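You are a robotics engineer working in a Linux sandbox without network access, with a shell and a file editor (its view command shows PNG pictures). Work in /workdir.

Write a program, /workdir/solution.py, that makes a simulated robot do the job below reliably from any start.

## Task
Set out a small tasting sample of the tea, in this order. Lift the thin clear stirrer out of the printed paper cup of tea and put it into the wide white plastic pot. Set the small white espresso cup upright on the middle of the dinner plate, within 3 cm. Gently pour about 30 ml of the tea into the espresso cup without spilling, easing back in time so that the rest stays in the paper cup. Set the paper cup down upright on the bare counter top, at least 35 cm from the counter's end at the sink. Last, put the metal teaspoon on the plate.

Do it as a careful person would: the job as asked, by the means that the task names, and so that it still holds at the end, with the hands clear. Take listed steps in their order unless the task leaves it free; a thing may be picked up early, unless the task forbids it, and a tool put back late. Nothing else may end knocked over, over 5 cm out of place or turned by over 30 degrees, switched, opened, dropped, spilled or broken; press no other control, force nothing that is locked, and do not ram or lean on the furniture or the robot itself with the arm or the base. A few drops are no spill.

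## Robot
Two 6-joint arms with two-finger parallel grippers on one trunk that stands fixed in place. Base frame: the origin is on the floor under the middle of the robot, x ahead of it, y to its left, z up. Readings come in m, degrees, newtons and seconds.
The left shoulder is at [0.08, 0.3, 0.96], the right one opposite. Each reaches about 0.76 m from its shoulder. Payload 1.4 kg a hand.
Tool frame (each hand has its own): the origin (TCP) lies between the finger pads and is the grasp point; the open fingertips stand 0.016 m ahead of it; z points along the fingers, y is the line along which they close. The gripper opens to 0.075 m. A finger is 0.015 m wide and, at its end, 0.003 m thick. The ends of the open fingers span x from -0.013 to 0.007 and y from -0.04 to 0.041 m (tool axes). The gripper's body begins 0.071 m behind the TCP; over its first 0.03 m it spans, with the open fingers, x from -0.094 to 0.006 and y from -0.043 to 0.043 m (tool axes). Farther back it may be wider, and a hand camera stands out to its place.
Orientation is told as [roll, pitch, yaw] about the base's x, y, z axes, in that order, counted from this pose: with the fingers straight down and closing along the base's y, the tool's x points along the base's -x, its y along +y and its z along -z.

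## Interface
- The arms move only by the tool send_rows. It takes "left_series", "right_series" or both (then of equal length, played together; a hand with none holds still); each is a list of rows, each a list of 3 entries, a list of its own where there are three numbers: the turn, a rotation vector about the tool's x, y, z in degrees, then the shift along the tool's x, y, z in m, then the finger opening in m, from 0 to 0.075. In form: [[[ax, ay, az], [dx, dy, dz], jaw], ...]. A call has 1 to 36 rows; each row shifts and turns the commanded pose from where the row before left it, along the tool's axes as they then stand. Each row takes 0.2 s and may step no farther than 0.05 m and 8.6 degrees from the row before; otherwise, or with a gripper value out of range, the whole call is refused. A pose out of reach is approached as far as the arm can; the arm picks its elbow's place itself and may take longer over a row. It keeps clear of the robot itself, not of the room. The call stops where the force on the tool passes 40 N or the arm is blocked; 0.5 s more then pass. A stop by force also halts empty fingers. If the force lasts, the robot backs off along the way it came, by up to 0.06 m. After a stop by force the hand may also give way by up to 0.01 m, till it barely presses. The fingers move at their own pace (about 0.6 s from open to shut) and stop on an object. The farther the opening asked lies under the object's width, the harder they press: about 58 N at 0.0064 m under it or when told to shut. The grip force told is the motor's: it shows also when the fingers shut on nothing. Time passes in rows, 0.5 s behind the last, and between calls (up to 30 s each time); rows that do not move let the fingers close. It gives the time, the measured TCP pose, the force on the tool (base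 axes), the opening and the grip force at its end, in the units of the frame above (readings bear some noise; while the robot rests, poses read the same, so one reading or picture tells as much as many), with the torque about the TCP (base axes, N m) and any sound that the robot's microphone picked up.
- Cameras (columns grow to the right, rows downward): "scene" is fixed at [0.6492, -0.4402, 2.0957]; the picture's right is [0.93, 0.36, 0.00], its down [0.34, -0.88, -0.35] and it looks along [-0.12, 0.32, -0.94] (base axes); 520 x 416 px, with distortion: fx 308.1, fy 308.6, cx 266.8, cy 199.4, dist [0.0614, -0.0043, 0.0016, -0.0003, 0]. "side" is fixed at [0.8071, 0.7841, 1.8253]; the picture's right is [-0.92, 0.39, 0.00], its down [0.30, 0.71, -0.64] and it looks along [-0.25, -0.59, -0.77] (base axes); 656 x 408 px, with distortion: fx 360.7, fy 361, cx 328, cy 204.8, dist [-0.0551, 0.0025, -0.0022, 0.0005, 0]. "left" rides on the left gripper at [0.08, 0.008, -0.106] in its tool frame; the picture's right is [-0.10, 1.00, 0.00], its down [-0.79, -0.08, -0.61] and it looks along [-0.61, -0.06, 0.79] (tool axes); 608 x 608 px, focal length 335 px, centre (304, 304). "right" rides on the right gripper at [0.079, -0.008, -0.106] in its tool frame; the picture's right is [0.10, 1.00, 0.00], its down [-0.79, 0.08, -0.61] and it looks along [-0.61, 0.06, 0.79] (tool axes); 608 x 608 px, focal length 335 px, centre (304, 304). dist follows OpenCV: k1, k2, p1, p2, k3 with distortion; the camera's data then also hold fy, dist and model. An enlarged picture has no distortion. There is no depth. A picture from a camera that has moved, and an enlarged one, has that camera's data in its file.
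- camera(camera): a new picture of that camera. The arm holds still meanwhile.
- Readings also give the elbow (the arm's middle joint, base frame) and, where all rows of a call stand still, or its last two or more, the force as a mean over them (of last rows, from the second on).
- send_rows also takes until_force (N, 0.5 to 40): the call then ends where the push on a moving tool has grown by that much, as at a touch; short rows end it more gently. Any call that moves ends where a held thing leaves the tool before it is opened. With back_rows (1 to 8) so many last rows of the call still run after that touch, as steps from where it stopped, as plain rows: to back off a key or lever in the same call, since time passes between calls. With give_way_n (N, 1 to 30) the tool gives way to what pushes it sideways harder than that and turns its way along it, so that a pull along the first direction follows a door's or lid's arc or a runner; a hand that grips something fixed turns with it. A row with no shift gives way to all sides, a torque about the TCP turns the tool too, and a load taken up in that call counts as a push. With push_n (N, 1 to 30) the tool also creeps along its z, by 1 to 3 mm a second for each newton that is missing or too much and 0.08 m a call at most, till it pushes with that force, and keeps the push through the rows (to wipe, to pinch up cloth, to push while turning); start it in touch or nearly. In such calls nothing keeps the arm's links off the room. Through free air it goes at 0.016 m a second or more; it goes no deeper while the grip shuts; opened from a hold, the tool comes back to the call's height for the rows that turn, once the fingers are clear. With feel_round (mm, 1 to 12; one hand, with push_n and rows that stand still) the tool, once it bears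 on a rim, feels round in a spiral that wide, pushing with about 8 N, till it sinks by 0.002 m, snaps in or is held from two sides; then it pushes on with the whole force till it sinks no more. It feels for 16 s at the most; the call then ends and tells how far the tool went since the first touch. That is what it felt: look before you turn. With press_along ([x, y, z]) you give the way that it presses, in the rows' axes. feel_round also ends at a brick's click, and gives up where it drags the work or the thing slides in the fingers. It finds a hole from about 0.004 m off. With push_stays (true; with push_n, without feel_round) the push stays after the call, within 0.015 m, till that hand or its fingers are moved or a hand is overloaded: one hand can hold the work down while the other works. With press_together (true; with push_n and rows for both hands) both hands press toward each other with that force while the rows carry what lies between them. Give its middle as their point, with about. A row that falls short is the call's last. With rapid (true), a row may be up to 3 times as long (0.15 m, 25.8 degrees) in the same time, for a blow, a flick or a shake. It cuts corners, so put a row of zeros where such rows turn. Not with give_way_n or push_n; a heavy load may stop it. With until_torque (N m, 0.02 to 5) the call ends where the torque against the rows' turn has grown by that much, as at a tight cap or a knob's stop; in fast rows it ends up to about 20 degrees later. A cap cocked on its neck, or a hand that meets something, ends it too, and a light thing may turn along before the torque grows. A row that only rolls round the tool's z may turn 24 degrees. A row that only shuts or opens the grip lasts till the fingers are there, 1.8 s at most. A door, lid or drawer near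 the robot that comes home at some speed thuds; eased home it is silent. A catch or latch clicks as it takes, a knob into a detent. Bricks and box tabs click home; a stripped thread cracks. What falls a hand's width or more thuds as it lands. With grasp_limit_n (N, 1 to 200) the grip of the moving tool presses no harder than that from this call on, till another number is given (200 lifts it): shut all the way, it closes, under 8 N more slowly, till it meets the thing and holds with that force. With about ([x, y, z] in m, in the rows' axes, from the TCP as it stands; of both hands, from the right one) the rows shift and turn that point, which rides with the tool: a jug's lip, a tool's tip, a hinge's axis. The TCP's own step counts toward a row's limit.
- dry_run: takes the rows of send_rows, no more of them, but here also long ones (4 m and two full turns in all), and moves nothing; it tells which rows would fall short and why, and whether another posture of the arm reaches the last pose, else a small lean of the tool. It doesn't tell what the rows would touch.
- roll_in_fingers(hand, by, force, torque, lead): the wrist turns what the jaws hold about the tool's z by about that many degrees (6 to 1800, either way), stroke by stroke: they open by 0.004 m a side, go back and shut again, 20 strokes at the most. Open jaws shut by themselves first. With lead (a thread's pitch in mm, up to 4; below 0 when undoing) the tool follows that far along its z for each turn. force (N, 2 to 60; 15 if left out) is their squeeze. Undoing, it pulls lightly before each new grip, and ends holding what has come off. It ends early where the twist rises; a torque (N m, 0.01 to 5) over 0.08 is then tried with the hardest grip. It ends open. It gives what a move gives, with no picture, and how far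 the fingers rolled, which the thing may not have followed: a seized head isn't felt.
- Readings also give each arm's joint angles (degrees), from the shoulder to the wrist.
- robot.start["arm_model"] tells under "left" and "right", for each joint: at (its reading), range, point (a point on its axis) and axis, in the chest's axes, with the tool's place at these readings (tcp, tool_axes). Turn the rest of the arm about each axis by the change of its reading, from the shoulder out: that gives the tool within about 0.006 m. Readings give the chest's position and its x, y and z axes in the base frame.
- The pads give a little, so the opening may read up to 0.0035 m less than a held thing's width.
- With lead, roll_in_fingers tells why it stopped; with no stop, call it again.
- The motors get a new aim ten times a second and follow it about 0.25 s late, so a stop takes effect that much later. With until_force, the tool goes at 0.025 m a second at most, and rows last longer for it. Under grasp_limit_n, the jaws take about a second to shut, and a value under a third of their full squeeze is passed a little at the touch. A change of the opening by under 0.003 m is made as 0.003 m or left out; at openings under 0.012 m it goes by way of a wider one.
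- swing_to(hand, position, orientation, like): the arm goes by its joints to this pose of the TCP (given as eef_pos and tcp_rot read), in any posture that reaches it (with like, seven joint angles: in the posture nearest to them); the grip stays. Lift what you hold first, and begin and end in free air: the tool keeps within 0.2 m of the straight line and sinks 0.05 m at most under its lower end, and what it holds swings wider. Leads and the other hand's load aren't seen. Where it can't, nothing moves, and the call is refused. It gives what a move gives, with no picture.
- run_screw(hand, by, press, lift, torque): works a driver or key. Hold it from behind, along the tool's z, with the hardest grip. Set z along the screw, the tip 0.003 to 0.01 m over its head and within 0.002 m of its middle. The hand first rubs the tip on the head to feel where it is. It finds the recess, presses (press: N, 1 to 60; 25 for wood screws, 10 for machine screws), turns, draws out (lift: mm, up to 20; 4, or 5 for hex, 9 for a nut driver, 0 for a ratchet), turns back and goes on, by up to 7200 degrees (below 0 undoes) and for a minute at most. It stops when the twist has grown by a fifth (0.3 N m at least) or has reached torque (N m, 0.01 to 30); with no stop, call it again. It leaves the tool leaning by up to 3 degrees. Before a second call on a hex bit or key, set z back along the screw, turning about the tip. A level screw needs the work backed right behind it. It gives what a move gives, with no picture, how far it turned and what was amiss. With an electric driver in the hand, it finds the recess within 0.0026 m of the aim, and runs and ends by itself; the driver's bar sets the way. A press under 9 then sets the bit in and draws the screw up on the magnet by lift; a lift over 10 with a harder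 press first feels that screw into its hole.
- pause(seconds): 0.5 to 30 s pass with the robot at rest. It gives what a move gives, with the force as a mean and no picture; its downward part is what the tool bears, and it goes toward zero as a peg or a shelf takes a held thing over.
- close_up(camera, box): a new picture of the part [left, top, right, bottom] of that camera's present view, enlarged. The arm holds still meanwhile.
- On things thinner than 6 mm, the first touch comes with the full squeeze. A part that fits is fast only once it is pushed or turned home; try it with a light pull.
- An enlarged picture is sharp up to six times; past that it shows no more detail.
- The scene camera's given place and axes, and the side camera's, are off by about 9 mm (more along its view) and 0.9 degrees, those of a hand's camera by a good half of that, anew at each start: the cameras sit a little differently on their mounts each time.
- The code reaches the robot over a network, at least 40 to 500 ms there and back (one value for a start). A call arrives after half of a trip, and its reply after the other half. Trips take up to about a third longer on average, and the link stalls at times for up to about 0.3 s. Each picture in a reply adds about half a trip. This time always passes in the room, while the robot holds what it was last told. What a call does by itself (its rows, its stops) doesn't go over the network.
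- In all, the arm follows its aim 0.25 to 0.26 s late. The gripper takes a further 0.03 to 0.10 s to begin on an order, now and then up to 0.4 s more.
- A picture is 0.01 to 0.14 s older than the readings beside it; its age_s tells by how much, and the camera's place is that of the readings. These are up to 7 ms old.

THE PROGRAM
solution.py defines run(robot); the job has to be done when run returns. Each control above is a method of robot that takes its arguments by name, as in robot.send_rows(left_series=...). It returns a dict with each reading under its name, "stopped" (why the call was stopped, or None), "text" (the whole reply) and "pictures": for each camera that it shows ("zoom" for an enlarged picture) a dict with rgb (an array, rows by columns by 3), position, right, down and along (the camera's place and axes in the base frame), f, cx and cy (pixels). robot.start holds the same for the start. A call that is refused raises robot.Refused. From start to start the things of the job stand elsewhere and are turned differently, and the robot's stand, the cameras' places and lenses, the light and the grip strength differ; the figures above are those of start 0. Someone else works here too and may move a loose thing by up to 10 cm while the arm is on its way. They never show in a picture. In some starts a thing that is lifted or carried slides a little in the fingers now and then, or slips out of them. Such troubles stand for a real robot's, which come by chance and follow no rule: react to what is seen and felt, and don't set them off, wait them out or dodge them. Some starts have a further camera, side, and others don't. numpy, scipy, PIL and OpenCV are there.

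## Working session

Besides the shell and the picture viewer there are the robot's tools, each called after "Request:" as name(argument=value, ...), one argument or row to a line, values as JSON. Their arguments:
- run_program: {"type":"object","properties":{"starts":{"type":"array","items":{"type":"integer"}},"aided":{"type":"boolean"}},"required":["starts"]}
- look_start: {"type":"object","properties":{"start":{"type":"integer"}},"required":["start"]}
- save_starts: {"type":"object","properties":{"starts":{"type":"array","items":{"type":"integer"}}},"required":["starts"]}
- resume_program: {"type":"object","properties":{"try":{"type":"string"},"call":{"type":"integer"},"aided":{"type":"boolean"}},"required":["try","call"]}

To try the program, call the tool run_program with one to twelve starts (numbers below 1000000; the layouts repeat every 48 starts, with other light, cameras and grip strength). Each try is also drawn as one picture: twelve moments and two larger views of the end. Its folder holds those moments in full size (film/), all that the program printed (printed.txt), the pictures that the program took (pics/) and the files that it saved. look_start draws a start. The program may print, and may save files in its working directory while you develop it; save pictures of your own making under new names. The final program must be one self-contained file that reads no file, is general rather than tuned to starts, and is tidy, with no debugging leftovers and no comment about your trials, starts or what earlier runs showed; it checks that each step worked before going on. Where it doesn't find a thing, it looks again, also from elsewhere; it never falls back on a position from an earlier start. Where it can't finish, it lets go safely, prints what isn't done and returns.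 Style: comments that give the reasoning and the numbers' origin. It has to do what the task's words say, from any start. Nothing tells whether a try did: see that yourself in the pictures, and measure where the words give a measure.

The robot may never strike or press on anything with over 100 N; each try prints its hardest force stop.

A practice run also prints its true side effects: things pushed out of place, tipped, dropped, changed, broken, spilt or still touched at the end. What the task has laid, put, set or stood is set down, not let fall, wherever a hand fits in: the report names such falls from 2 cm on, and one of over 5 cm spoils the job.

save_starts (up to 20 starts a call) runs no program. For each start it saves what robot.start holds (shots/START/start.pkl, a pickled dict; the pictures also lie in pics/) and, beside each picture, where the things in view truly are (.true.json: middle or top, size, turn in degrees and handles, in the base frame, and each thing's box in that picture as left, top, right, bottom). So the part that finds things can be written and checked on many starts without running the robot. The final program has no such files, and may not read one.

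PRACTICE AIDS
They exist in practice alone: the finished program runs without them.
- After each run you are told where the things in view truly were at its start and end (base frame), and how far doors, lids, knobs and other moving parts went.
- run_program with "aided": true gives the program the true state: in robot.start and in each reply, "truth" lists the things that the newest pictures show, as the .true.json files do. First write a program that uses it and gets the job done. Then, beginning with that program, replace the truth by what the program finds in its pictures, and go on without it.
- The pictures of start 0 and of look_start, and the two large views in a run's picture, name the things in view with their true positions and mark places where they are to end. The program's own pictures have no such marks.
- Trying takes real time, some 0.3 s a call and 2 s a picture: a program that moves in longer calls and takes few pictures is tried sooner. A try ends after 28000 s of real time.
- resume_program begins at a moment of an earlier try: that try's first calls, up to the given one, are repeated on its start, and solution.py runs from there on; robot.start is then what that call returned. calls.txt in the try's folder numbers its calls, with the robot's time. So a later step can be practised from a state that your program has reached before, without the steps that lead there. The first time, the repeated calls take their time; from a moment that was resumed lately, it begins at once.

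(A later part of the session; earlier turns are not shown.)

```bash
cd /workdir && wc -l src/*.py && ls && cat build.py
```

```text
   292 src/a_vision.py
   260 src/b_things.py
   388 src/c_arm.py
   186 src/d_survey.py
   297 src/e_plan.py
   428 src/f_job.py
    42 src/p2.py
    96 src/p3.py
    48 src/p4.py
    32 src/p5.py
    36 src/p6.py
    60 src/probe_base.py
     1 src/truthtab.py
    78 src/z_debug.py
  2244 total
build.py
bundle.py
c1.txt
ctx.py
dry.py
dryA.txt
dryB.txt
ed.py
em.py
em2.py
ex.py
f5.py
fake.py
fl.py
fl2.py
fmt.py
lg.py
lipos.py
m.py
mk5.py
old_vision.py
pics
pl.py
rec.pkl
replay.py
rp
runs
shots
solution.py
spoons.pkl
src
src_bak_021
src_v11
start0
t.py
t2.py
tools.py
ts.py
vessels.pkl
import glob,sys
final=len(sys.argv)>1 and sys.argv[1]=='final'
s=''.join(open(f).read() for f in sorted(glob.glob('src/[a-g]_*.py')))
if final: s=''.join(l for l in s.splitlines(True) if '# DEBUG' not in l)
else: s+=open('src/z_debug.py').read()
open('solution.py','w').write(s); print(len(s.splitlines()),'lines')
```

```bash
cd /workdir && cat src/f_job.py
```

```text
# ---------------------------------------------------------------------------- the job
SAMPLE = 30.0     # millilitres
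HIGH, LOW = 0.02, 0.009   # of the paper cup's wall over the espresso cup's rim: on the way, and while it pours
RISE = 0.04       # things travel this high: over the plate's 24 mm border, and no higher

Stage = namedtuple("Stage", "way reading grip")   # of the pour, at its deepest tilt


class Job(Cell):
    """The steps. Each has a test on the map; the first step whose test fails is the next to be
    done, and the map is renewed after every attempt. So a slip or a moved thing just leads to
    another attempt from the state that is then seen."""

    def __init__(self, robot):
        super().__init__(robot)
        self.tea = None          # millilitres in all,
        self.sample = 0.0        # and of them in the espresso cup
        self.unread = False      # whether tea may have flowed since that was read
        self.last_stage = None   # of the pour, while the paper cup stays in the same hand
        self.steps = [
            ("put the stirrer into the pot", lambda: self.stirrer.vessel is self.pot, self.move_stirrer),
            ("set the espresso cup on the plate", self.espresso_is_set, self.move_espresso),
            ("pour the sample", lambda: self.sample > SAMPLE - 4, self.pour),
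            ("set the paper cup down", self.cup_is_away, self.move_cup),
            ("put the teaspoon on the plate", lambda: self.on_plate(self.spoon, 0.09), self.move_spoon)]

    def on_plate(self, thing, within):
        return (thing.seen and self.plate.seen and not self.holder(thing)
                and np.linalg.norm((thing.place - self.plate.place)[:2]) < within)

    def off_centre(self, poses):
        """How far the espresso cup is from the plate's middle: by its axis, or by its middle with the handle."""
        middles = carry(poses, np.array([[0, 0, 0], [0.01, 0, 0]]))
        return np.linalg.norm((middles - self.plate.place)[..., :2], axis=-1).max(-1)

    def espresso_is_set(self):
        return self.on_plate(self.espresso, 0.03) and self.off_centre(self.espresso.pose) < 0.028

    def cup_is_away(self):
        return (self.cup.seen and not self.holder(self.cup) and not self.on_plate(self.cup, 0.14)
                and self.cup.place[1] - self.cup.radius > self.end + 0.35)

    def undone(self):
        return [(name, action) for name, done, action in self.steps if not done()]

    def work(self):
        self.first_survey()
        attempts = {}
        while self.undone():
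            name, action = self.undone()[0]
            attempts[name] = attempts.get(name, 0) + 1
            if attempts[name] > 8:
                raise Trouble(f"eight attempts to {name} have failed")
            self.stage = name  # DEBUG
            try:
                action()
            except Trouble as trouble:
                print(f"While trying to {name}: {trouble}.")
                self.recover()
            self.survey()

    # -- keeping the map

    def stand_clear(self):
        for arm in self.arms:
            if arm.load is None:
                self.rest(arm)

    def first_survey(self):
        self.stand_clear()
        self.locate([self.plate])
        self.need(self.plate)
        self.front, self.end = counter_edges(self.overhead.chart(), self.plate)
        self.survey()
        for thing in self.landmarks():   # plans at full stretch need to know the arm
            self.calibrate(self.nearest_arm(thing))

    def survey(self):
        """Clears the scene camera's view and looks at everything; with a load in hand, only at where it is to go."""
        loaded = next((arm for arm in self.arms if arm.load is not None), None)
        self.stand_clear()
        if loaded is not None:
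            goals = {self.stirrer: [self.pot], self.espresso: [self.plate]}.get(loaded.load, [self.plate, self.espresso])
            self.step_aside(loaded, goals[0], 0.03)
            self.locate(goals, thorough=False)
            if not all(goal.seen for goal in goals):
                self.park_load()
                return self.survey()
        else:
            self.locate([self.plate, self.pot, self.cup, self.espresso, self.spoon])
            chart = self.overhead.chart()
            room = bare_room(chart, self.front, self.end)
            self.bare = np.dstack([chart.ground[..., :2], room])[::8, ::8].reshape(-1, 3)
            self.find_stirrer()
        if self.unread and self.espresso.seen:
            self.sample, self.unread = self.contents(self.espresso), False
        self.note("map", None, None, None, None, None, None)  # DEBUG

    def contents(self, vessel):
        """Millilitres of tea in a standing vessel. A view from aslant tells the level best; the
        scene camera's from above also shows a little tea on the floor."""
        for seen in filter(None, (self.look_into(vessel), vessel)):
            level = tea_level(seen.view, seen)
            self.note("level", None, seen.view, level and placed(circle(seen.inside(level), level, 60), rigid(place=seen.place)), seen, (level or 0, level and vessel.holds(level) or 0, seen is vessel), None)  # DEBUG
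            if level and seen is not vessel: self.note("overhead level", None, None, None, None, vessel.holds(tea_level(vessel.view, vessel) or 0.003), None)  # DEBUG
            if level:
                return vessel.holds(level)
        return 0.0

    def find_stirrer(self):
        self.stirrer.pose, self.stirrer.vessel, best = None, None, 6.0
        for vessel in [v for v in (self.cup, self.pot) if v.seen]:
            pose, match = leaning_stirrer(vessel.view, vessel)
            self.note("stirrer", None, vessel.view, (carry(pose, self.stirrer.hull), None), vessel, match, pose)  # DEBUG
            if match > best:
                self.stirrer.pose, self.stirrer.vessel, best = pose, vessel, match
        self.stirrer.seen = self.stirrer.pose is not None

    @staticmethod
    def need(*things):
        for thing in things:
            if not thing.seen:
                raise Trouble(f"the {thing.name} is nowhere to be seen")

    def aim(self, arm, *things):
        """Looks through the hand: at the grip, at the thing that the hand is to meet, and at what stands next to it."""
        for last_look in (False, True):
            view = arm.picture()
            if isinstance(arm.load, Vessel):
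                arm.check_grip(view)
            fits, shares = arm.sight(view, things[0]) if things else (True, {})
            moved = [t for t in things if t in shares and (shares[t] < 0.2 or t is things[0] and not fits)]
            if not moved:
                return
            if last_look:
                raise Trouble(f"the {moved[0].name} is no longer where it was")
            self.misreading.widen()
            self.call("pause", seconds=0.6)   # a stretched arm may still have been swaying

    # -- taking and setting down

    def take(self, thing, arm, grasp, grip, rise):
        """Looks from above, from close by and from the grasp itself, for the thing may be moved meanwhile."""
        if arm is None:
            raise Trouble(f"neither arm can reach the {thing.name} and take it on")
        landmark = thing.vessel if thing is self.stirrer else thing
        self.calibrate(arm)
        arm.jaw, ready = thing.opening, backed(grasp, *thing.approach)
        self.travel(arm, self.vantage(arm, ready, 0.04, 0.03 if thing is self.stirrer else 0.06))
        self.aim(arm, landmark)
        arm.slide(ready)
        arm.exit = thing.approach
        if thing is self.spoon:   # from so close its reflections may drown most edges; the first look then has to do
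            if arm.sight(arm.picture(), thing).shares.get(thing, 1) < 0.12:
                raise Trouble(f"the {thing.name} is no longer where it was")
            arm.settle(ready, 0.004, 2)
            arm.touch_down(grasp)
        else:
            self.aim(arm, landmark)
            arm.settle(ready, 0.005, 1)
            arm.slide(grasp, 0.06)
            self.aim(arm, landmark)
            arm.settle(grasp, 0.0025, 2)
        arm.set_jaw(thing.shut, grasp_limit_n=thing.squeeze)
        # The thing stays as it stood, but for being centred between the pads.
        arm.load, arm.grip = thing, np.linalg.inv(arm.pose) @ grasp @ grip
        arm.grip[1, 3] = grip[1, 3]
        if not arm.holding():
            raise Trouble(f"the fingers have missed the {thing.name}")
        arm.slide(shifted(arm.pose, rise * UP), 0.06)
        arm.exit = None
        if isinstance(thing, Vessel):
            self.aim(arm)

    def put(self, arm, poses, costs, rise, *landmarks):
        """Sets the load down at the best of the poses, feeling for the surface, and lets go."""
        thing = arm.load

        def best_tool():
            grips, awry = thing.landings(arm.grip)
            cost = self.placing(thing, poses, costs, rise)(arm, grips) + awry
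            if not np.isfinite(cost).any():
                raise Trouble(f"the {thing.name} cannot be set down as it is held")
            pose, grip = np.unravel_index(cost.argmin(), cost.shape)
            return poses[pose] @ np.linalg.inv(grips[grip])

        if landmarks:
            self.travel(arm, self.vantage(arm, best_tool(), 0.12 if thing is self.stirrer else 0.07, rise + 0.01))
            self.aim(arm, *landmarks)
        self.travel(arm, backed(best_tool(), thing.glide, rise))
        if thing is not self.stirrer:   # from over the pot, the camera looks past it
            self.aim(arm, *landmarks)
        tool = best_tool()
        arm.settle(backed(tool, thing.glide, rise), 0.005, 2)
        if thing is self.stirrer:   # too light to be felt
            arm.slide(tool, 0.06)
            arm.settle(tool, 0.003, 2)
        else:
            arm.touch_down(tool)
        held = arm.pose @ arm.grip
        thing.pose = held if thing is self.stirrer else rigid(about(2, bearing(held[:3, 0])), held[:3, 3])
        arm.exit = thing.approach
        self.release(arm)

    def release(self, arm):
        if arm.load is not None:
            opening, arm.load, arm.grip = arm.load.parting, None, None
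            arm.set_jaw(opening)
        if arm.exit:
            way, arm.exit = arm.exit, None
            arm.slide(backed(arm.pose, *way), 0.06)

    def recover(self):
        """After trouble, a hand that still feels its load rights and lifts it; an empty one opens and backs out."""
        for arm in self.arms:
            if arm.load is None or not arm.holding():
                self.release(arm)
            else:
                arm.exit, held = None, arm.pose @ arm.grip
                if isinstance(arm.load, Vessel):
                    held = rigid(Rotation.align_vectors(UP, held[:3, 2])[0].as_matrix() @ held[:3, :3], held[:3, 3])
                arm.slide(shifted(held, 0.03 * UP) @ np.linalg.inv(arm.grip), 0.05)

    def park_load(self, keep=None):
        """Sets down on bare counter whatever a hand holds, other than `keep`."""
        for arm in [arm for arm in self.arms if arm.load not in (None, keep)]:
            if arm.load is self.stirrer:
                self.put(arm, *self.stirrer_poses(), self.pot.height + 0.012)
            elif arm.load is self.cup:
                self.put(arm, *self.cup_poses(arm), RISE)
            else:
                spots, crowded = self.bare_spots(0.06)
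                k, angle = combinations(np.arange(0, len(spots), 3), np.arange(0, 360, 20))
                self.put(arm, rigid(about(2, angle), spots[k.astype(int)]), crowded[k.astype(int)], RISE)

    def move(self, thing, poses, costs, *landmarks):
        """Takes a thing from the counter to one of the poses. Where no one grasp suits both ends,
        it is set down halfway, to be taken anew in the next attempt."""
        self.need(thing, *landmarks)
        self.park_load(keep=thing)
        weigh, arm = self.placing(thing, poses, costs, RISE), self.holder(thing)
        if arm is None:
            cost, *plan = self.best_grasp(thing, weigh, RISE)
            if cost > 2.5:
                halfway = self.stopovers(thing, weigh, RISE)
                if len(halfway[0]):
                    detour, *first_leg = self.best_grasp(thing, self.placing(thing, *halfway, RISE), RISE)
                    if detour < cost + 0.5:
                        plan, (poses, costs), landmarks = first_leg, halfway, ()
            self.note("plan", plan[0], None, None, thing, cost, plan[1])  # DEBUG
            self.take(thing, *plan, RISE)
        elif not np.isfinite(weigh(arm, thing.landings(arm.grip)[0])).any():
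            self.park_load()
            return
        self.put(self.holder(thing), poses, costs, RISE, *landmarks)

    # -- the five steps

    def stirrer_poses(self):
        """Its foot 4 mm over the pot's floor and off to one side, slanting, so that it has little way to the rim."""
        lean, slant, spin = combinations(np.arange(0, 360, 15), [25, 35, 45], np.arange(-120, 121, 15))
        foot = self.pot.place + (self.pot.floor + 0.004) * UP - 0.018 * heading(lean)
        return rigid(about(2, lean) @ about(1, slant) @ about(2, spin), foot), (45 - slant) / 80

    def move_stirrer(self):
        self.need(self.pot, self.stirrer)
        self.park_load(keep=self.stirrer)
        poses, over_pot = self.stirrer_poses(), self.pot.height + 0.012
        if not self.holder(self.stirrer):
            over_cup = self.cup.height + 0.012
            cost, *plan = self.best_grasp(self.stirrer, self.placing(self.stirrer, *poses, over_pot), over_cup)
            self.note("plan", plan[0], None, None, self.stirrer, cost, plan[1])  # DEBUG
            self.take(self.stirrer, *plan, over_cup)
        self.put(self.holder(self.stirrer), *poses, over_pot, self.pot)

    def move_espresso(self):
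        """To the plate's middle. Beyond 675 mm from the shoulder the pouring arm has little play
        left, so on such a plate it stands 15 mm short, at need 20."""
        to_arm = (self.nearest_arm(self.plate).root - self.plate.place) * [1, 1, 0]
        angle, short = combinations(np.arange(0, 360, 6), [0, 0.005, 0.01, 0.015, 0.02])
        poses = rigid(about(2, angle), self.plate.place + self.plate.floor * UP + short[:, None] * unit(to_arm))
        off = self.off_centre(poses)
        costs = 40 * np.abs(short - np.clip(np.linalg.norm(to_arm) - 0.675, 0, 0.015)) + 100 * np.maximum(off - 0.02, 0)
        self.move(self.espresso, poses[off < 0.0255], costs[off < 0.0255], self.plate)

    def pouring(self, tilt, toward, lip, clearance):
        """The paper cup's pose when tilted that way, over the point of its rim that lies `lip` degrees from its x.

        A brisk stream flies 12 mm ahead, but a thin one clings to the wall and leaves it slanting
        backward. So from 45 degrees on the lip is 12 mm past the espresso cup's axis, and just so
        high that the wall clears the near rim. Upright, the cup waits beside it at travelling height.
        """
        cup, tilt = self.cup, np.asarray(tilt, float)
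        taper = np.degrees(np.arctan2(*(cup.profile[1] - cup.profile[0])))
        drop = (self.espresso.radius + 0.012) / np.tan(np.radians(np.maximum(tilt, 45) + taper))
        low, waiting = self.espresso.height + clearance + drop, np.clip(1 - tilt / 45, 0, 1)
        height, past = low + waiting * (RISE + cup.height - self.plate.floor - low), 0.012 - 0.066 * waiting
        axes = about(2, toward) @ about(1, tilt) @ about(2, -lip)
        spout = self.espresso.place + height[..., None] * UP + past[..., None] * heading(toward)
        return rigid(axes, spout - (axes @ (cup.radius * heading(lip) + cup.height * UP)[..., None])[..., 0])

    def pour(self):
        """One stage of the pour: tilts to an angle, waits till the flow has died down and eases back.

        A degree is worth 4 ml, and the tilt may be told up to 2 degrees wrong. So the first stage aims
        short, the survey reads what it gave, and the next goes on from the same angle of the hand.
        """
        cup = self.cup
        self.need(self.plate, self.espresso, cup)
        self.park_load(keep=cup)
        if not self.holder(cup):
            # Unseen, take it for well filled: then the stages can only fall short.
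            self.tea, self.last_stage = (self.contents(cup) or cup.holds(0.7 * cup.height)) + self.sample, None

        def tilt_for(sample):
            return cup.tilt_that_leaves(max(self.tea - sample, 5))

        onset, final = tilt_for(self.sample), tilt_for(SAMPLE)
        # The stream misses the lower finger by 20 mm at 65 degrees from straight ahead; nearer
        # the front needs steeper fingers, which reach less far.
        toward, lip = combinations(np.arange(0, 360, 7.5), np.outer([1, -1], [55, 60, 65, 70, 75, 80]).ravel())
        poses = self.pouring(np.array([0, onset / 2, onset - 9, final + 2]), toward[:, None], lip[:, None],
                             np.array([HIGH, HIGH, HIGH, LOW]))

        def weigh(arm, grips):
            tools = poses[:, None] @ np.linalg.inv(grips)[:, None]
            return self.strain(arm, tools, cup.shut, cup, grips[:, None], cup) + ((np.abs(lip[:, None]) - 55) / 28) ** 2

        if not self.holder(cup):
            cost, *plan = self.best_grasp(cup, weigh, RISE)
            self.note("plan", plan[0], None, None, cup, cost, plan[1])  # DEBUG
            self.take(cup, *plan, RISE)
        arm = self.holder(cup)
        cost = weigh(arm, arm.grip[None])[:, 0]
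        if not np.isfinite(cost).any():
            self.park_load()
            raise Trouble("the paper cup cannot be tilted as it is held")
        if self.last_stage and not np.isfinite(cost[self.last_stage.way]):
            self.last_stage = None
        way = self.last_stage.way if self.last_stage else cost.argmin()

        def tools(tilts, clearance):
            return self.pouring(tilts, toward[way], lip[way], clearance) @ np.linalg.inv(arm.grip)

        def tip(to, clearance, spin):
            tilts = np.linspace(tilt_of(arm.pose @ arm.grip), to, 6)[1:]
            arm.go(np.concatenate([arm.pose[None], tools(tilts, clearance)]), 0.08, spin, keep_lag=clearance == LOW)

        self.note("pour", arm, None, None, cup, (self.tea, onset, final, toward[way], lip[way], cost.min(), arm.solve(tools([0, onset / 2, onset - 7, final + 2], LOW))[1].min(), 1000 * np.linalg.norm((self.plate.place - arm.root)[:2]), 1000 * np.linalg.norm((self.espresso.place - self.plate.place)[:2])), None)  # DEBUG
        self.travel(arm, tools(0, HIGH))
        self.aim(arm, self.plate, self.espresso)
        try:
            tip(onset - 9, HIGH, 14)
            self.aim(arm, self.plate, self.espresso)
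            tip(onset - 5, LOW, 8)
            # The squeezed rim forms a spout, over which the tea runs a little early.
            error, wanted = -0.6, SAMPLE - 0.45 * (SAMPLE - self.sample)
            if self.last_stage:
                has_slid = turn_between(self.last_stage.grip, arm.grip) > 3   # less is the measurement's scatter
                error = tilt_of(arm.from_readings(self.last_stage.reading) @ (self.last_stage.grip if has_slid else arm.grip)) - onset
                wanted = SAMPLE if self.sample > 3 else wanted   # with no flow yet, the error may be larger still
            self.unread = True
            tip(tilt_for(wanted) + error, LOW, 5)
            self.last_stage = Stage(way, arm.reading(), arm.grip)
            self.note("tilt", arm, None, None, cup, (wanted, error, tilt_for(wanted) + error, tilt_of(arm.pose @ arm.grip)), None)  # DEBUG
            self.note("film", arm, arm.picture(), None, cup, 0, None)  # DEBUG
            self.call("pause", seconds=2.0)
            self.note("film", arm, arm.picture(), None, cup, 0, None)  # DEBUG
        finally:
            if arm.holding():
                tip(min(tilt_of(arm.pose @ arm.grip), onset - 10), HIGH - 0.005, 10)
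                self.note("film", arm, arm.picture(), None, cup, 0, None)  # DEBUG
                tip(0, HIGH, 18)

    def cup_poses(self, arm):
        """On bare counter with its whole rim 40 cm from the end, out of the way of the spoon's trip."""
        spots, crowded = self.bare_spots(0.045)
        far = spots[:, 1] - self.cup.radius > self.end + 0.39
        spots, costs = spots[far], crowded[far] + np.linalg.norm(spots[far] - arm.pose[:3, 3], axis=1)
        lane = self.plate.place - np.arange(0.1, 0.35, 0.05)[:, None] * heading(arm.azimuth_of(self.plate.place))
        lane = np.vstack([lane] + [self.spoon.place] * self.spoon.seen)
        costs += 8 * np.maximum(0.16 - np.linalg.norm(spots[:, None] - lane, axis=-1).min(1), 0)
        k, aside = combinations(np.arange(len(spots)), [-25, 0, 25])
        k = k.astype(int)
        return rigid(about(2, arm.azimuth_of(spots[k]) + aside), spots[k]), costs[k]

    def move_cup(self):
        self.need(self.cup)
        self.park_load(keep=self.cup)
        if not self.holder(self.cup):
            def weigh(arm, grips):
                return self.placing(self.cup, *self.cup_poses(arm), RISE)(arm, grips)

            self.take(self.cup, *self.best_grasp(self.cup, weigh, RISE)[1:], RISE)
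        self.park_load()

    def move_spoon(self):
        """Beside the espresso cup, wholly inside the plate's edge, with its ends on the slope of the border."""
        angle, beside, along = combinations(np.arange(0, 360, 7.5), [-0.07, -0.062, -0.055, 0.055, 0.062, 0.07],
                                            [-0.028, -0.014, 0, 0.014, 0.028])
        poses = rigid(about(2, angle), self.plate.place + beside[:, None] * heading(angle + 90) + along[:, None] * heading(angle))
        hulls = carry(poses, self.spoon.hull)
        poses = shifted(poses, (self.plate.surface(hulls) - hulls[..., 2]).max(1)[:, None] * UP)
        out = np.linalg.norm((hulls - self.plate.place)[..., :2], axis=-1).max(1)
        posts = np.array(self.espresso.posts())
        gap = (np.linalg.norm(hulls[:, :, None, :2] - posts[:, :2], axis=-1) - posts[:, 2]).min((1, 2))
        fits = (gap > 0.008) & (out < self.plate.radius - 0.005)
        costs = np.exp(-gap / 0.008) + 15 * (out - 0.09)
        self.move(self.spoon, poses[fits], costs[fits], self.plate, self.espresso)


def run(robot):
    job = Job(robot)
    try:
        job.work()
    except (Trouble, robot.Refused) as trouble:
        print(f"Giving up: {trouble}.")
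        for wind_up in (job.recover, job.park_load, job.stand_clear):
            try:
                wind_up()
            except (Trouble, robot.Refused) as trouble:
                print(f"While letting go: {trouble}.")
    for name, _ in job.undone():
        print(f"Not done: {name}.")
    if not job.undone():
        print(f"All done; the sample reads {job.sample:.0f} ml.")
```

```bash
cd /workdir && cat src/c_arm.py
```

```text
# ---------------------------------------------------------------------------- the arms
# Link sizes are those of robot.start["arm_model"], reduced to a closed form: a turntable, three
# parallel hinges and a wrist whose last two axes meet.
SHOULDER_OUT, UPPER_ARM, FOREARM, FOREARM_BEND, WRIST_LINK = 0.02, 0.2639, 0.2522, 13.78, 0.074
WRIST = np.array([-0.044, 0.0, -0.1663])   # where the last two axes meet, in the tool's frame
CAMERA, CAMERA_AXES = np.array([0.08, 0.0, -0.106]), np.array([[0, 1, 0], [-0.79, 0, -0.61], [-0.61, 0, 0.79]])
LINK_RADIUS, OPEN = 0.04, 0.075
# By how many degrees each joint's command has to lead for it to turn down, and up: its friction
# and its sag, from commands and readings over the counter. The shoulder's band is worth 17 mm.
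LEAD = np.array([[-0.25, -1.5, -0.5, -1.4, -0.5, -0.55], [0.3, 0.1, 0.5, -0.4, 0.7, 0.4]])

# The hand as balls (x, y, z, radius) in the tool's frame, from side views of it. A finger's y
# counts from its pad. The hand's camera is a 2 cm cube on a rod and hangs lowest when the fingers point ahead.
FINGER_BALLS = np.array([
    [0.005, 0.001, 0.014, 0.002], [-0.004, 0.001, 0.014, 0.002], [0.003, 0.003, -0.002, 0.004],
    [-0.014, 0.003, 0.0, 0.004], [0.0, 0.006, -0.02, 0.007], [-0.026, 0.006, -0.02, 0.007],
    [-0.004, 0.012, -0.048, 0.012], [-0.035, 0.012, -0.046, 0.012], [-0.06, 0.012, -0.056, 0.011],
    [-0.082, 0.012, -0.061, 0.01]])
BODY_BALLS = np.array(
    [[x, y, -0.083, 0.016] for x in (-0.008, -0.044, -0.08) for y in (-0.032, 0, 0.032)]
    + [[-0.044, 0, -0.125, 0.033], [-0.044, 0, -0.166, 0.042], [0.092, 0, -0.122, 0.016]]
    + [[x, 0, -0.126, 0.008] for x in (0.0, 0.025, 0.05, 0.07)])

# A finger's silhouette in the hand's camera: outer edge, tip, inner edge.
FINGER_EDGE = np.array([[0.007, 0.0197, -0.04], [0.007, 0.0076, -0.011], [0.007, 0.0027, 0.016],
                        [0.007, 0.0001, 0.016], [-0.006, 0.0001, 0.0157], [-0.031, 0.0009, -0.015],
                        [-0.0433, 0.0017, -0.03]])
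FINGER_BASE = np.array([[x, y, -0.062] for x in (0.008, -0.06) for y in (0.0, 0.027)])
PALM = np.array([[x, y, z] for x in (0.008, -0.09) for y in (-0.066, 0.066) for z in (-0.063, -0.09)])


def both_fingers(points, opening):
    out = points + np.eye(points.shape[1])[1] * opening / 2
    return out, out * (1 - 2 * np.eye(points.shape[1])[1])


def straight(start, end, count=12):
    """Poses along a straight line and an even turn, both ends included."""
    share = np.linspace(0, 1, count)[:, None]
    spin = rotvec_of(start[:3, :3].T @ end[:3, :3])
    return rigid(start[:3, :3] @ turn(share * spin), start[:3, 3] + share * (end[:3, 3] - start[:3, 3]))


def backed(poses, back, up):
    """Tool poses drawn back level, against the way that the fingers point, and raised."""
    ahead = (poses[..., :3, 2] - 0.2 * poses[..., :3, 0]) * [1, 1, 0]   # x tells when the fingers point down
    return shifted(poses, up * UP - back * unit(ahead))


Sighting = namedtuple("Sighting", "fits shares")


class Misreading:
    """How the arms truly lie against their readings, as a Kalman filter's mean and covariance.

    A shift (m) and a turn of the trunk in the map and an offset for each joint (degrees) account
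    for all postures to 1.5 mm and 0.3 degrees. The shift is mostly the scene camera's own error.
    """
    SPREAD = np.array([0.02, 0.02, 0.004, 0.7, 0.9, 0.9] + [0.6, 0.7, 0.8, 2.5, 2.5, 2.5] * 2)
    # From look to look; no weight takes up the turntable's play.
    DRIFT = np.array([0.002, 0.002, 0.001, 0.05, 0.05, 0.05] + [0.3, 0.1, 0.15, 0.3, 0.3, 0.3] * 2)
    CHEST = np.array([0.0, 0.0, 0.96])

    def __init__(self):
        self.mean, self.doubt = 0 * self.SPREAD, np.diag(self.SPREAD ** 2)

    def trunk(self, error):
        return rigid(turn(np.radians(error[..., 3:6])), error[..., :3] + self.CHEST) @ rigid(place=-self.CHEST)

    def widen(self):
        """After a look that found nothing, the belief itself may be at fault."""
        self.doubt += np.diag((0.25 * self.SPREAD) ** 2)


class Arm:
    """One arm. Its poses are told as they truly are, in the frame of the map."""

    def __init__(self, cell, side):
        self.cell, self.side = cell, side
        self.sign = 1 if side == "right" else -1
        model, chest = cell.robot.start["arm_model"][side], cell.robot.start["chest position"]
        self.root = np.array([*model["point"][0][:2], model["point"][1][2]]) + chest
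        self.limits = np.delete(model["range"], 2, axis=0)   # the third entry is no joint
        self.error = cell.misreading
        self.own = np.arange(6) + (6 if side == "right" else 12)   # its joints' entries there
        self.calibrated = False
        self.mount = None          # correction of the camera's place on the hand, once measured
        self.command = self.reading()
        self.jaw = OPEN
        self.exit = None           # how far back and up it has to go to be clear of a thing
        self.load = None           # the thing held,
        self.grip = None           # and its pose in the tool's frame

    # -- where it is

    def told(self, what):
        return self.cell.readings[f"{self.side}_{what}"]

    def reading(self):
        angles = Rotation.from_euler("xyz", self.told("tcp_rot"), degrees=True)
        return rigid(angles.as_matrix() @ FINGERS_DOWN, self.told("eef_pos"))

    def from_readings(self, poses, error=None):
        error = self.error.mean if error is None else error
        return self.error.trunk(error) @ self.forward(self.inverse(poses)[0] + error[..., self.own])

    def to_readings(self, poses):
        return self.forward(self.solve(poses)[0])

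    @property
    def pose(self):
        return self.from_readings(self.reading())

    def azimuth_of(self, place):
        return bearing(place - self.root)

    # -- kinematics

    def solve(self, poses):
        """Joint readings, and the slack: the least of degrees to a joint's end and millimetres to full stretch."""
        joints, slack = self.inverse(np.linalg.inv(self.error.trunk(self.error.mean)) @ poses)
        joints = joints - self.error.mean[self.own]
        return joints, np.minimum(slack, np.minimum(joints - self.limits[:, 0], self.limits[:, 1] - joints).min(-1))

    def inverse(self, poses):
        """The same for a faultless arm whose joints have no ends."""
        wrist = poses[..., :3, 3] + poses[..., :3, :3] @ WRIST - self.root
        swing = bearing(wrist)
        axes = about(2, -swing) @ poses[..., :3, :3]
        sideways = np.degrees(np.arcsin(np.clip(axes[..., 1, 2], -1, 1)))
        dip = np.degrees(np.arctan2(-axes[..., 0, 2], -axes[..., 2, 2]))
        rest = np.swapaxes(about(1, dip) @ about(0, sideways) @ FINGERS_DOWN, -1, -2) @ axes
        out = np.hypot(wrist[..., 0], wrist[..., 1]) - SHOULDER_OUT + WRIST_LINK * np.sin(np.radians(dip))
        high = wrist[..., 2] + WRIST_LINK * np.cos(np.radians(dip))
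        span = np.hypot(out, high)
        bend = np.arccos(np.clip((span ** 2 - UPPER_ARM ** 2 - FOREARM ** 2) / (2 * UPPER_ARM * FOREARM), -1, 1))
        shoulder = np.degrees(np.arctan2(out, high)
                              - np.arctan2(FOREARM * np.sin(bend), UPPER_ARM + FOREARM * np.cos(bend)))
        elbow = np.degrees(bend) + FOREARM_BEND
        joints = np.stack([self.sign * swing, shoulder, elbow, dip + 180 - shoulder - elbow,
                           90 - self.sign * sideways, self.sign * bearing(rest[..., :, 0])], -1)
        # Near the turntable's axis, and with the wrist bent far aside, small moves need fast joints.
        return joints, np.minimum.reduce([1000 * (UPPER_ARM + FOREARM - span), 72 - np.abs(sideways),
                                          1000 * (np.hypot(wrist[..., 0], wrist[..., 1]) - 0.13)])

    def skeleton(self, joints):
        """Shoulder, elbow, end of the forearm and wrist (... x 4 x 3) of that faultless arm."""
        lean = np.radians(np.cumsum(joints[..., 1:4], -1) - [0, FOREARM_BEND, 0])
        lengths = np.array([UPPER_ARM, FOREARM, WRIST_LINK])
        out, high = (np.insert(np.cumsum(lengths * f(lean), -1), 0, 0, axis=-1) for f in (np.sin, np.cos))
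        radial = heading(self.sign * joints[..., :1])
        return self.root + (out + SHOULDER_OUT)[..., None] * radial + high[..., None] * UP

    def forward(self, joints):
        axes = (about(2, self.sign * joints[..., 0]) @ about(1, joints[..., 1:4].sum(-1) - 180)
                @ about(0, self.sign * (90 - joints[..., 4])) @ FINGERS_DOWN @ about(2, self.sign * joints[..., 5]))
        return rigid(axes, self.skeleton(joints)[..., 3, :] - axes @ WRIST)

    def around(self, start, end, count=16):
        """A path that is straight as seen from the turntable; it keeps an upright load upright."""
        swings = np.linspace(*(self.azimuth_of(p[:3, 3]) for p in (start, end)), count)
        table = rigid(about(2, swings), self.root)
        return table @ straight(np.linalg.inv(table[0]) @ start, np.linalg.inv(table[-1]) @ end, count)

    def by_joints(self, start, end, count=16):
        path = self.from_readings(self.forward(np.linspace(self.solve(start)[0], self.solve(end)[0], count)))
        return np.concatenate([start[None], path[1:-1], end[None]])

    def facing(self, azimuth, radius, height, pitch):
        """A tool pose that points straight away from the turntable."""
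        return rigid(pointing(azimuth, pitch), self.root * [1, 1, 0] + radius * heading(azimuth) + height * UP)

    def balls(self, poses, opening, grips=None, load=None):
        """Balls (... x n x 4) that stand for the hand, its load and the arm's links at these poses."""
        own = np.vstack([*both_fingers(FINGER_BALLS, opening), BODY_BALLS])
        bones = self.skeleton(self.solve(poses)[0]) + self.error.mean[:3]
        links = [bones[..., k, :] + share * (bones[..., k + 1, :] - bones[..., k, :])
                 for k, count in enumerate((5, 5, 2)) for share in np.arange(count) / count]
        middles, radii = [carry(poses, own[:, :3]), np.stack(links, -2)], [own[:, 3], [LINK_RADIUS] * len(links)]
        if grips is not None:
            hull = (load or self.load).hull
            middles, radii = middles + [carry(poses @ grips, hull)], radii + [[0.001] * len(hull)]
        middles = np.concatenate(middles, -2)
        return np.concatenate([middles, np.concatenate(radii)[:, None] + 0 * middles[..., :1]], -1)

    # -- moving

    def send(self, commands, **options):
        """Plays poses, told as readings, one to a row; returns why it stopped, or None."""
        for first in range(0, len(commands), 36):
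            chain = np.concatenate([self.command[None], commands[first:first + 36]])
            steps = np.linalg.inv(chain[:-1]) @ chain[1:]
            rows = [[np.degrees(rotvec_of(s[:3, :3])).tolist(), s[:3, 3].tolist(), self.jaw] for s in steps]
            reply = self.cell.call("send_rows", **{f"{self.side}_series": rows}, **options)
            self.command = chain[-1]
            # The joints' give explains 2 cm and 3 degrees; beyond that the robot has dropped the rest of its aim.
            short = np.linalg.norm((self.command - self.reading())[:3, 3]) > 0.035 or turn_between(self.command, self.reading()) > 6
            if reply["stopped"] or short or "out of reach" in reply["text"]:
                self.command = self.reading()
                return reply["stopped"] or "out of reach"
        return None

    def follow(self, path, speed, spin, keep_lag):
        """Runs along a path that begins at the tool, easing in and out, at up to m/s and degrees/s."""
        path = self.to_readings(path)
        spins = rotvec_of(np.swapaxes(path[:-1, :3, :3], 1, 2) @ path[1:, :3, :3])
        moves = np.diff(path[:, :3, 3], axis=0)
        joint_moves = np.abs(np.diff(self.inverse(path)[0], axis=0)).max(1)
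        seconds = np.maximum.reduce([np.linalg.norm(moves, axis=1) / speed, joint_moves / 45,
                                     np.degrees(np.linalg.norm(spins, axis=1)) / spin]) + 1e-6
        clock = np.r_[0, np.cumsum(seconds)]
        count = int(np.ceil(clock[-1] / 0.2)) + 2
        pace = np.minimum(np.minimum(np.arange(1, count + 1), np.arange(count, 0, -1)) / 3, 1)
        pace = np.minimum(pace * max(1, clock[-1] / 0.2 / pace.sum()), 1)
        at = np.interp(np.cumsum(pace) / pace.sum() * clock[-1], clock, np.arange(len(path)))
        k = np.minimum(at.astype(int), len(moves) - 1)
        part = (at - k)[:, None]
        poses = rigid(path[k, :3, :3] @ turn(part * spins[k]), path[k, :3, 3] + part * moves[k])
        stopped = self.send(self.leading(poses, keep_lag))
        self.cell.note("lead", self, None, None, None, (keep_lag, poses), None)  # DEBUG
        return stopped

    def leading(self, poses, keep_lag):
        """Commands that bring the soft joints to these readings: each runs ahead of its joint,
        the way that it turns. A lag beyond the usual fades out, unless it is to be kept."""
        joints = self.inverse(np.concatenate([self.reading()[None], poses]))[0]
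        lead, commands = self.inverse(self.command)[0] - joints[0], [self.command]
        excess = np.array([np.minimum(lead - LEAD[0], 0), np.maximum(lead - LEAD[1], 0)])
        for aim, step, left in zip(joints[1:], np.diff(joints, axis=0), np.linspace(1, keep_lag, len(joints))[1:]):
            lead = np.clip(lead + 4 * step, *(LEAD + left * excess))
            command = self.forward(np.clip(aim + lead, *self.limits.T))
            rows = max(np.linalg.norm((command - commands[-1])[:3, 3]) / 0.049, turn_between(command, commands[-1]) / 8.5)
            commands.extend(straight(commands[-1], command, int(rows) + 2)[1:])
        return np.array(commands[1:])

    def go(self, path, speed, spin, keep_lag=False):
        """A move that has to get through."""
        stopped = self.follow(path, speed, spin, keep_lag)
        if self.load is not None and not self.holding():
            raise Trouble(f"the {self.load.name} has slipped out of the fingers")
        if stopped and stopped != "out of reach":
            raise Trouble(f"the {self.side} arm was stopped: {stopped}")

    def slide(self, goal, speed=0.08, spin=25.0, keep_lag=False):
        self.go(straight(self.pose, goal), speed, spin, keep_lag)

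    def touch_down(self, goal):
        """Comes down on the goal and feels for the surface: there the tool stops following its command."""
        self.slide(goal, 0.04)
        heights = [self.pose[2, 3]]
        for _ in range(8):
            self.slide(shifted(self.pose, -0.004 * UP), keep_lag=True)
            heights.append(self.pose[2, 3])
            # Friction alone can swallow a step or two, so a stall well above the goal has to last.
            steps = 1 if heights[-1] < goal[2, 3] + 0.003 else 3
            if len(heights) > steps and heights[-1 - steps] - heights[-1] < 0.0015 * steps:
                return
        raise Trouble(f"the {self.side} hand finds nothing under it")

    def settle(self, goal, within=0.002, tries=3):
        """Works the command against the joints' friction till the tool is at the goal."""
        for _ in range(tries):
            miss = np.linalg.inv(self.pose) @ goal
            if np.linalg.norm(miss[:3, 3]) < within and np.linalg.norm(rotvec_of(miss[:3, :3])) < 0.025:
                return
            self.slide(goal, keep_lag=True)

    def set_jaw(self, opening, **options):
        self.jaw = float(opening)
        self.send(self.command[None], **options)
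        return self.told("gripper_width")

    def holding(self):
        """Whether the fingers still feel their load."""
        low, high = self.load.widths
        return low < self.told("gripper_width") < high and self.told("gripper_force") > 3

    # -- looking

    def picture(self, box=None):
        """A picture of the hand's camera, or a part of it enlarged, told in the tool's frame."""
        if box is None:
            view = View(self.cell.call("camera", camera=self.side)["pictures"][self.side])
        else:
            view = View(self.cell.call("close_up", camera=self.side, box=box)["pictures"]["zoom"])
        view = view.moved(np.linalg.inv(self.reading()))
        if self.mount is None:
            self.mount = self.measure_mount(view)
        return view.moved(self.mount).without(PALM)

    def past_fingers(self, view):
        """Such a picture told in the map, with the fingers and their load masked."""
        hulls = list(both_fingers(np.vstack([FINGER_EDGE, FINGER_BASE]), self.told("gripper_width")))
        if self.load is not None:
            hulls.append(carry(self.grip, self.load.hull))
        return view.without(*hulls).moved(self.pose)

    def measure_mount(self, view):
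        """The camera sits up to 1 cm beside its given place and 2 cm before or behind it; the fingers in its picture tell."""
        points, along = polyline(FINGER_EDGE, [20, 12, 4, 8, 14, 10])
        outline = np.vstack(both_fingers(points, self.told("gripper_width"))), np.vstack(both_fingers(along, 0))
        shifts = box_of_shifts(view, 0.014, 0.001, 0.03, 0.002)
        start = np.r_[shifts[edge_match(view, edge_field(view, 1.2), outline, shifts).argmax()], 0, 0, 0]
        x, found, *_ = fit(view, lambda x: placed(outline, rigid(turn(x[3:]), x[:3])), start, [0.008] * 6, (4, 3, 2, 2))
        if found.mean() < 0.8:
            raise Trouble(f"the {self.side} camera does not show its fingers")
        return np.linalg.inv(rigid(turn(x[3:]), x[:3]))

    def sight(self, view, anchor=None):
        """Learns how the arm truly lies by laying the map's things on a picture of its camera.

        All but the anchor may stand 2 mm off their places. Nothing is learnt unless the anchor fits,
        or with none in view the whole. Tells that, and the share of its edges that each thing in view shows.
        """
        view, reading, pose, error = self.past_fingers(view), self.reading(), self.pose, self.error
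        things = [anchor] * (anchor is not None) + [t for t in self.cell.landmarks() if t is not anchor]
        outlines = [self.in_sight(view, t, things) for t in things]
        owner = np.concatenate([np.full(len(o[0]), k) for k, o in enumerate(outlines)])
        points, along = join(outlines)
        if len(points) < 25:
            return Sighting(False, {})
        # The picture tells the tool's pose only: six blends of the errors, each of unit spread.
        doubt = error.doubt + np.diag(error.DRIFT ** 2 * np.isin(np.arange(18), np.r_[:6, self.own]))
        root = np.linalg.cholesky(doubt)
        moves = self.from_readings(reading, error.mean + 0.01 * root.T) - pose
        blends = root @ np.linalg.svd(moves.reshape(18, 16))[0][:, :6]

        def outline_at(x):
            off = np.pad(np.resize(x[6:], (len(things), 2)), ((0, 0), (0, 1))) * [[t is not anchor] for t in things]
            true = self.from_readings(reading, error.mean + blends @ x[:6])
            return placed((points + 0.002 * off[owner], along), pose @ np.linalg.inv(true))

        start = np.pad(rough_fit(view, outline_at, np.ones(6)), (0, 2 * len(things)))
        x, found, seen, left = fit(view, outline_at, start, np.ones(len(start)), (4, 3, 2, 2))
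        shares = {t: found[owner == k].sum() / seen[owner == k].sum()
                  for k, t in enumerate(things) if seen[owner == k].sum() >= 25}
        fits = shares[anchor] > anchor.likely if anchor in shares else found.sum() > 0.6 * max(seen.sum(), 150)
        fits = fits and np.linalg.norm(x[:6]) < 5
        self.cell.note("sight", self, view, outline_at(x), things[0], (fits, shares, x), self.from_readings(reading, error.mean + blends @ x[:6]))  # DEBUG
        if fits:
            error.mean = error.mean + blends @ x[:6]
            error.doubt = doubt - blends @ (np.eye(6) - left[:6, :6]) @ blends.T
            self.calibrated = True
        return Sighting(fits, shares)

    @staticmethod
    def in_sight(view, thing, things):
        """The part of a thing's outline that neither the hand nor a nearer vessel hides."""
        def distance(t):
            return np.linalg.norm(t.place - view.eye)

        nearer = [carry(t.pose, t.hull) for t in things if isinstance(t, Vessel) and t is not thing
                  and (distance(t) < distance(thing) or not isinstance(thing, Vessel))]
        points, along = thing.edges(view.eye)
        shows = sample(view.without(*nearer).clear, view.project(points)) > 0.99
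        shows &= (points - view.eye) @ view.axes[2] > 0.02
        return points[shows], along[shows]

    def check_grip(self, view):
        """Measures how the held vessel sits in the fingers; returns whether it was seen there."""
        points, along = self.load.edges(view.eye, self.grip)
        outline = points * [1, 1 - self.load.give * self.told("gripper_force"), 1], along

        def slip(x):
            return rigid(turn(x[3:]), x[:3])

        def fitted(start, spread):
            x, found, seen, _ = fit(view, lambda x: placed(outline, slip(x)), start, spread, (4, 3, 2, 2))
            return found.sum() / max(seen.sum(), 20), x

        share, x = fitted(np.zeros(6), [0.002, 0.002, 0.002, 0.03, 0.03, 0.03])
        if share < 0.7:
            # Between the pads it mostly slides and swings about their common axis; a knock can also roll it.
            slides = np.stack(combinations(np.arange(-12, 13) * 0.0015, np.arange(-2, 3) * 0.002, np.arange(-5, 6) * 0.003), 1)
            field, tries = edge_field(view, 1.5), []
            for swing, roll in np.radians(combinations(np.arange(-21, 22, 3), [-6, 0, 6])).T:
                match = edge_match(view, field, placed(outline, rigid(turn([0, swing, roll]))), slides)
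                match -= 0.03 * ((slides ** 2).sum(1) / 0.015 ** 2 + (swing / 0.3) ** 2 + (roll / 0.15) ** 2)
                tries.append((match.max(), *slides[match.argmax()], 0, swing, roll))
            slid = fitted(max(tries)[1:], [0.008, 0.003, 0.008, 0.03, 0.15, 0.06])
            if slid[0] > share + 0.08:
                share, x = slid
        self.cell.note("grip", self, view, placed(outline, slip(x)), self.load, share, slip(x))  # DEBUG
        if share > self.load.likely:
            self.grip = slip(x) @ self.grip
        return share > self.load.likely
```

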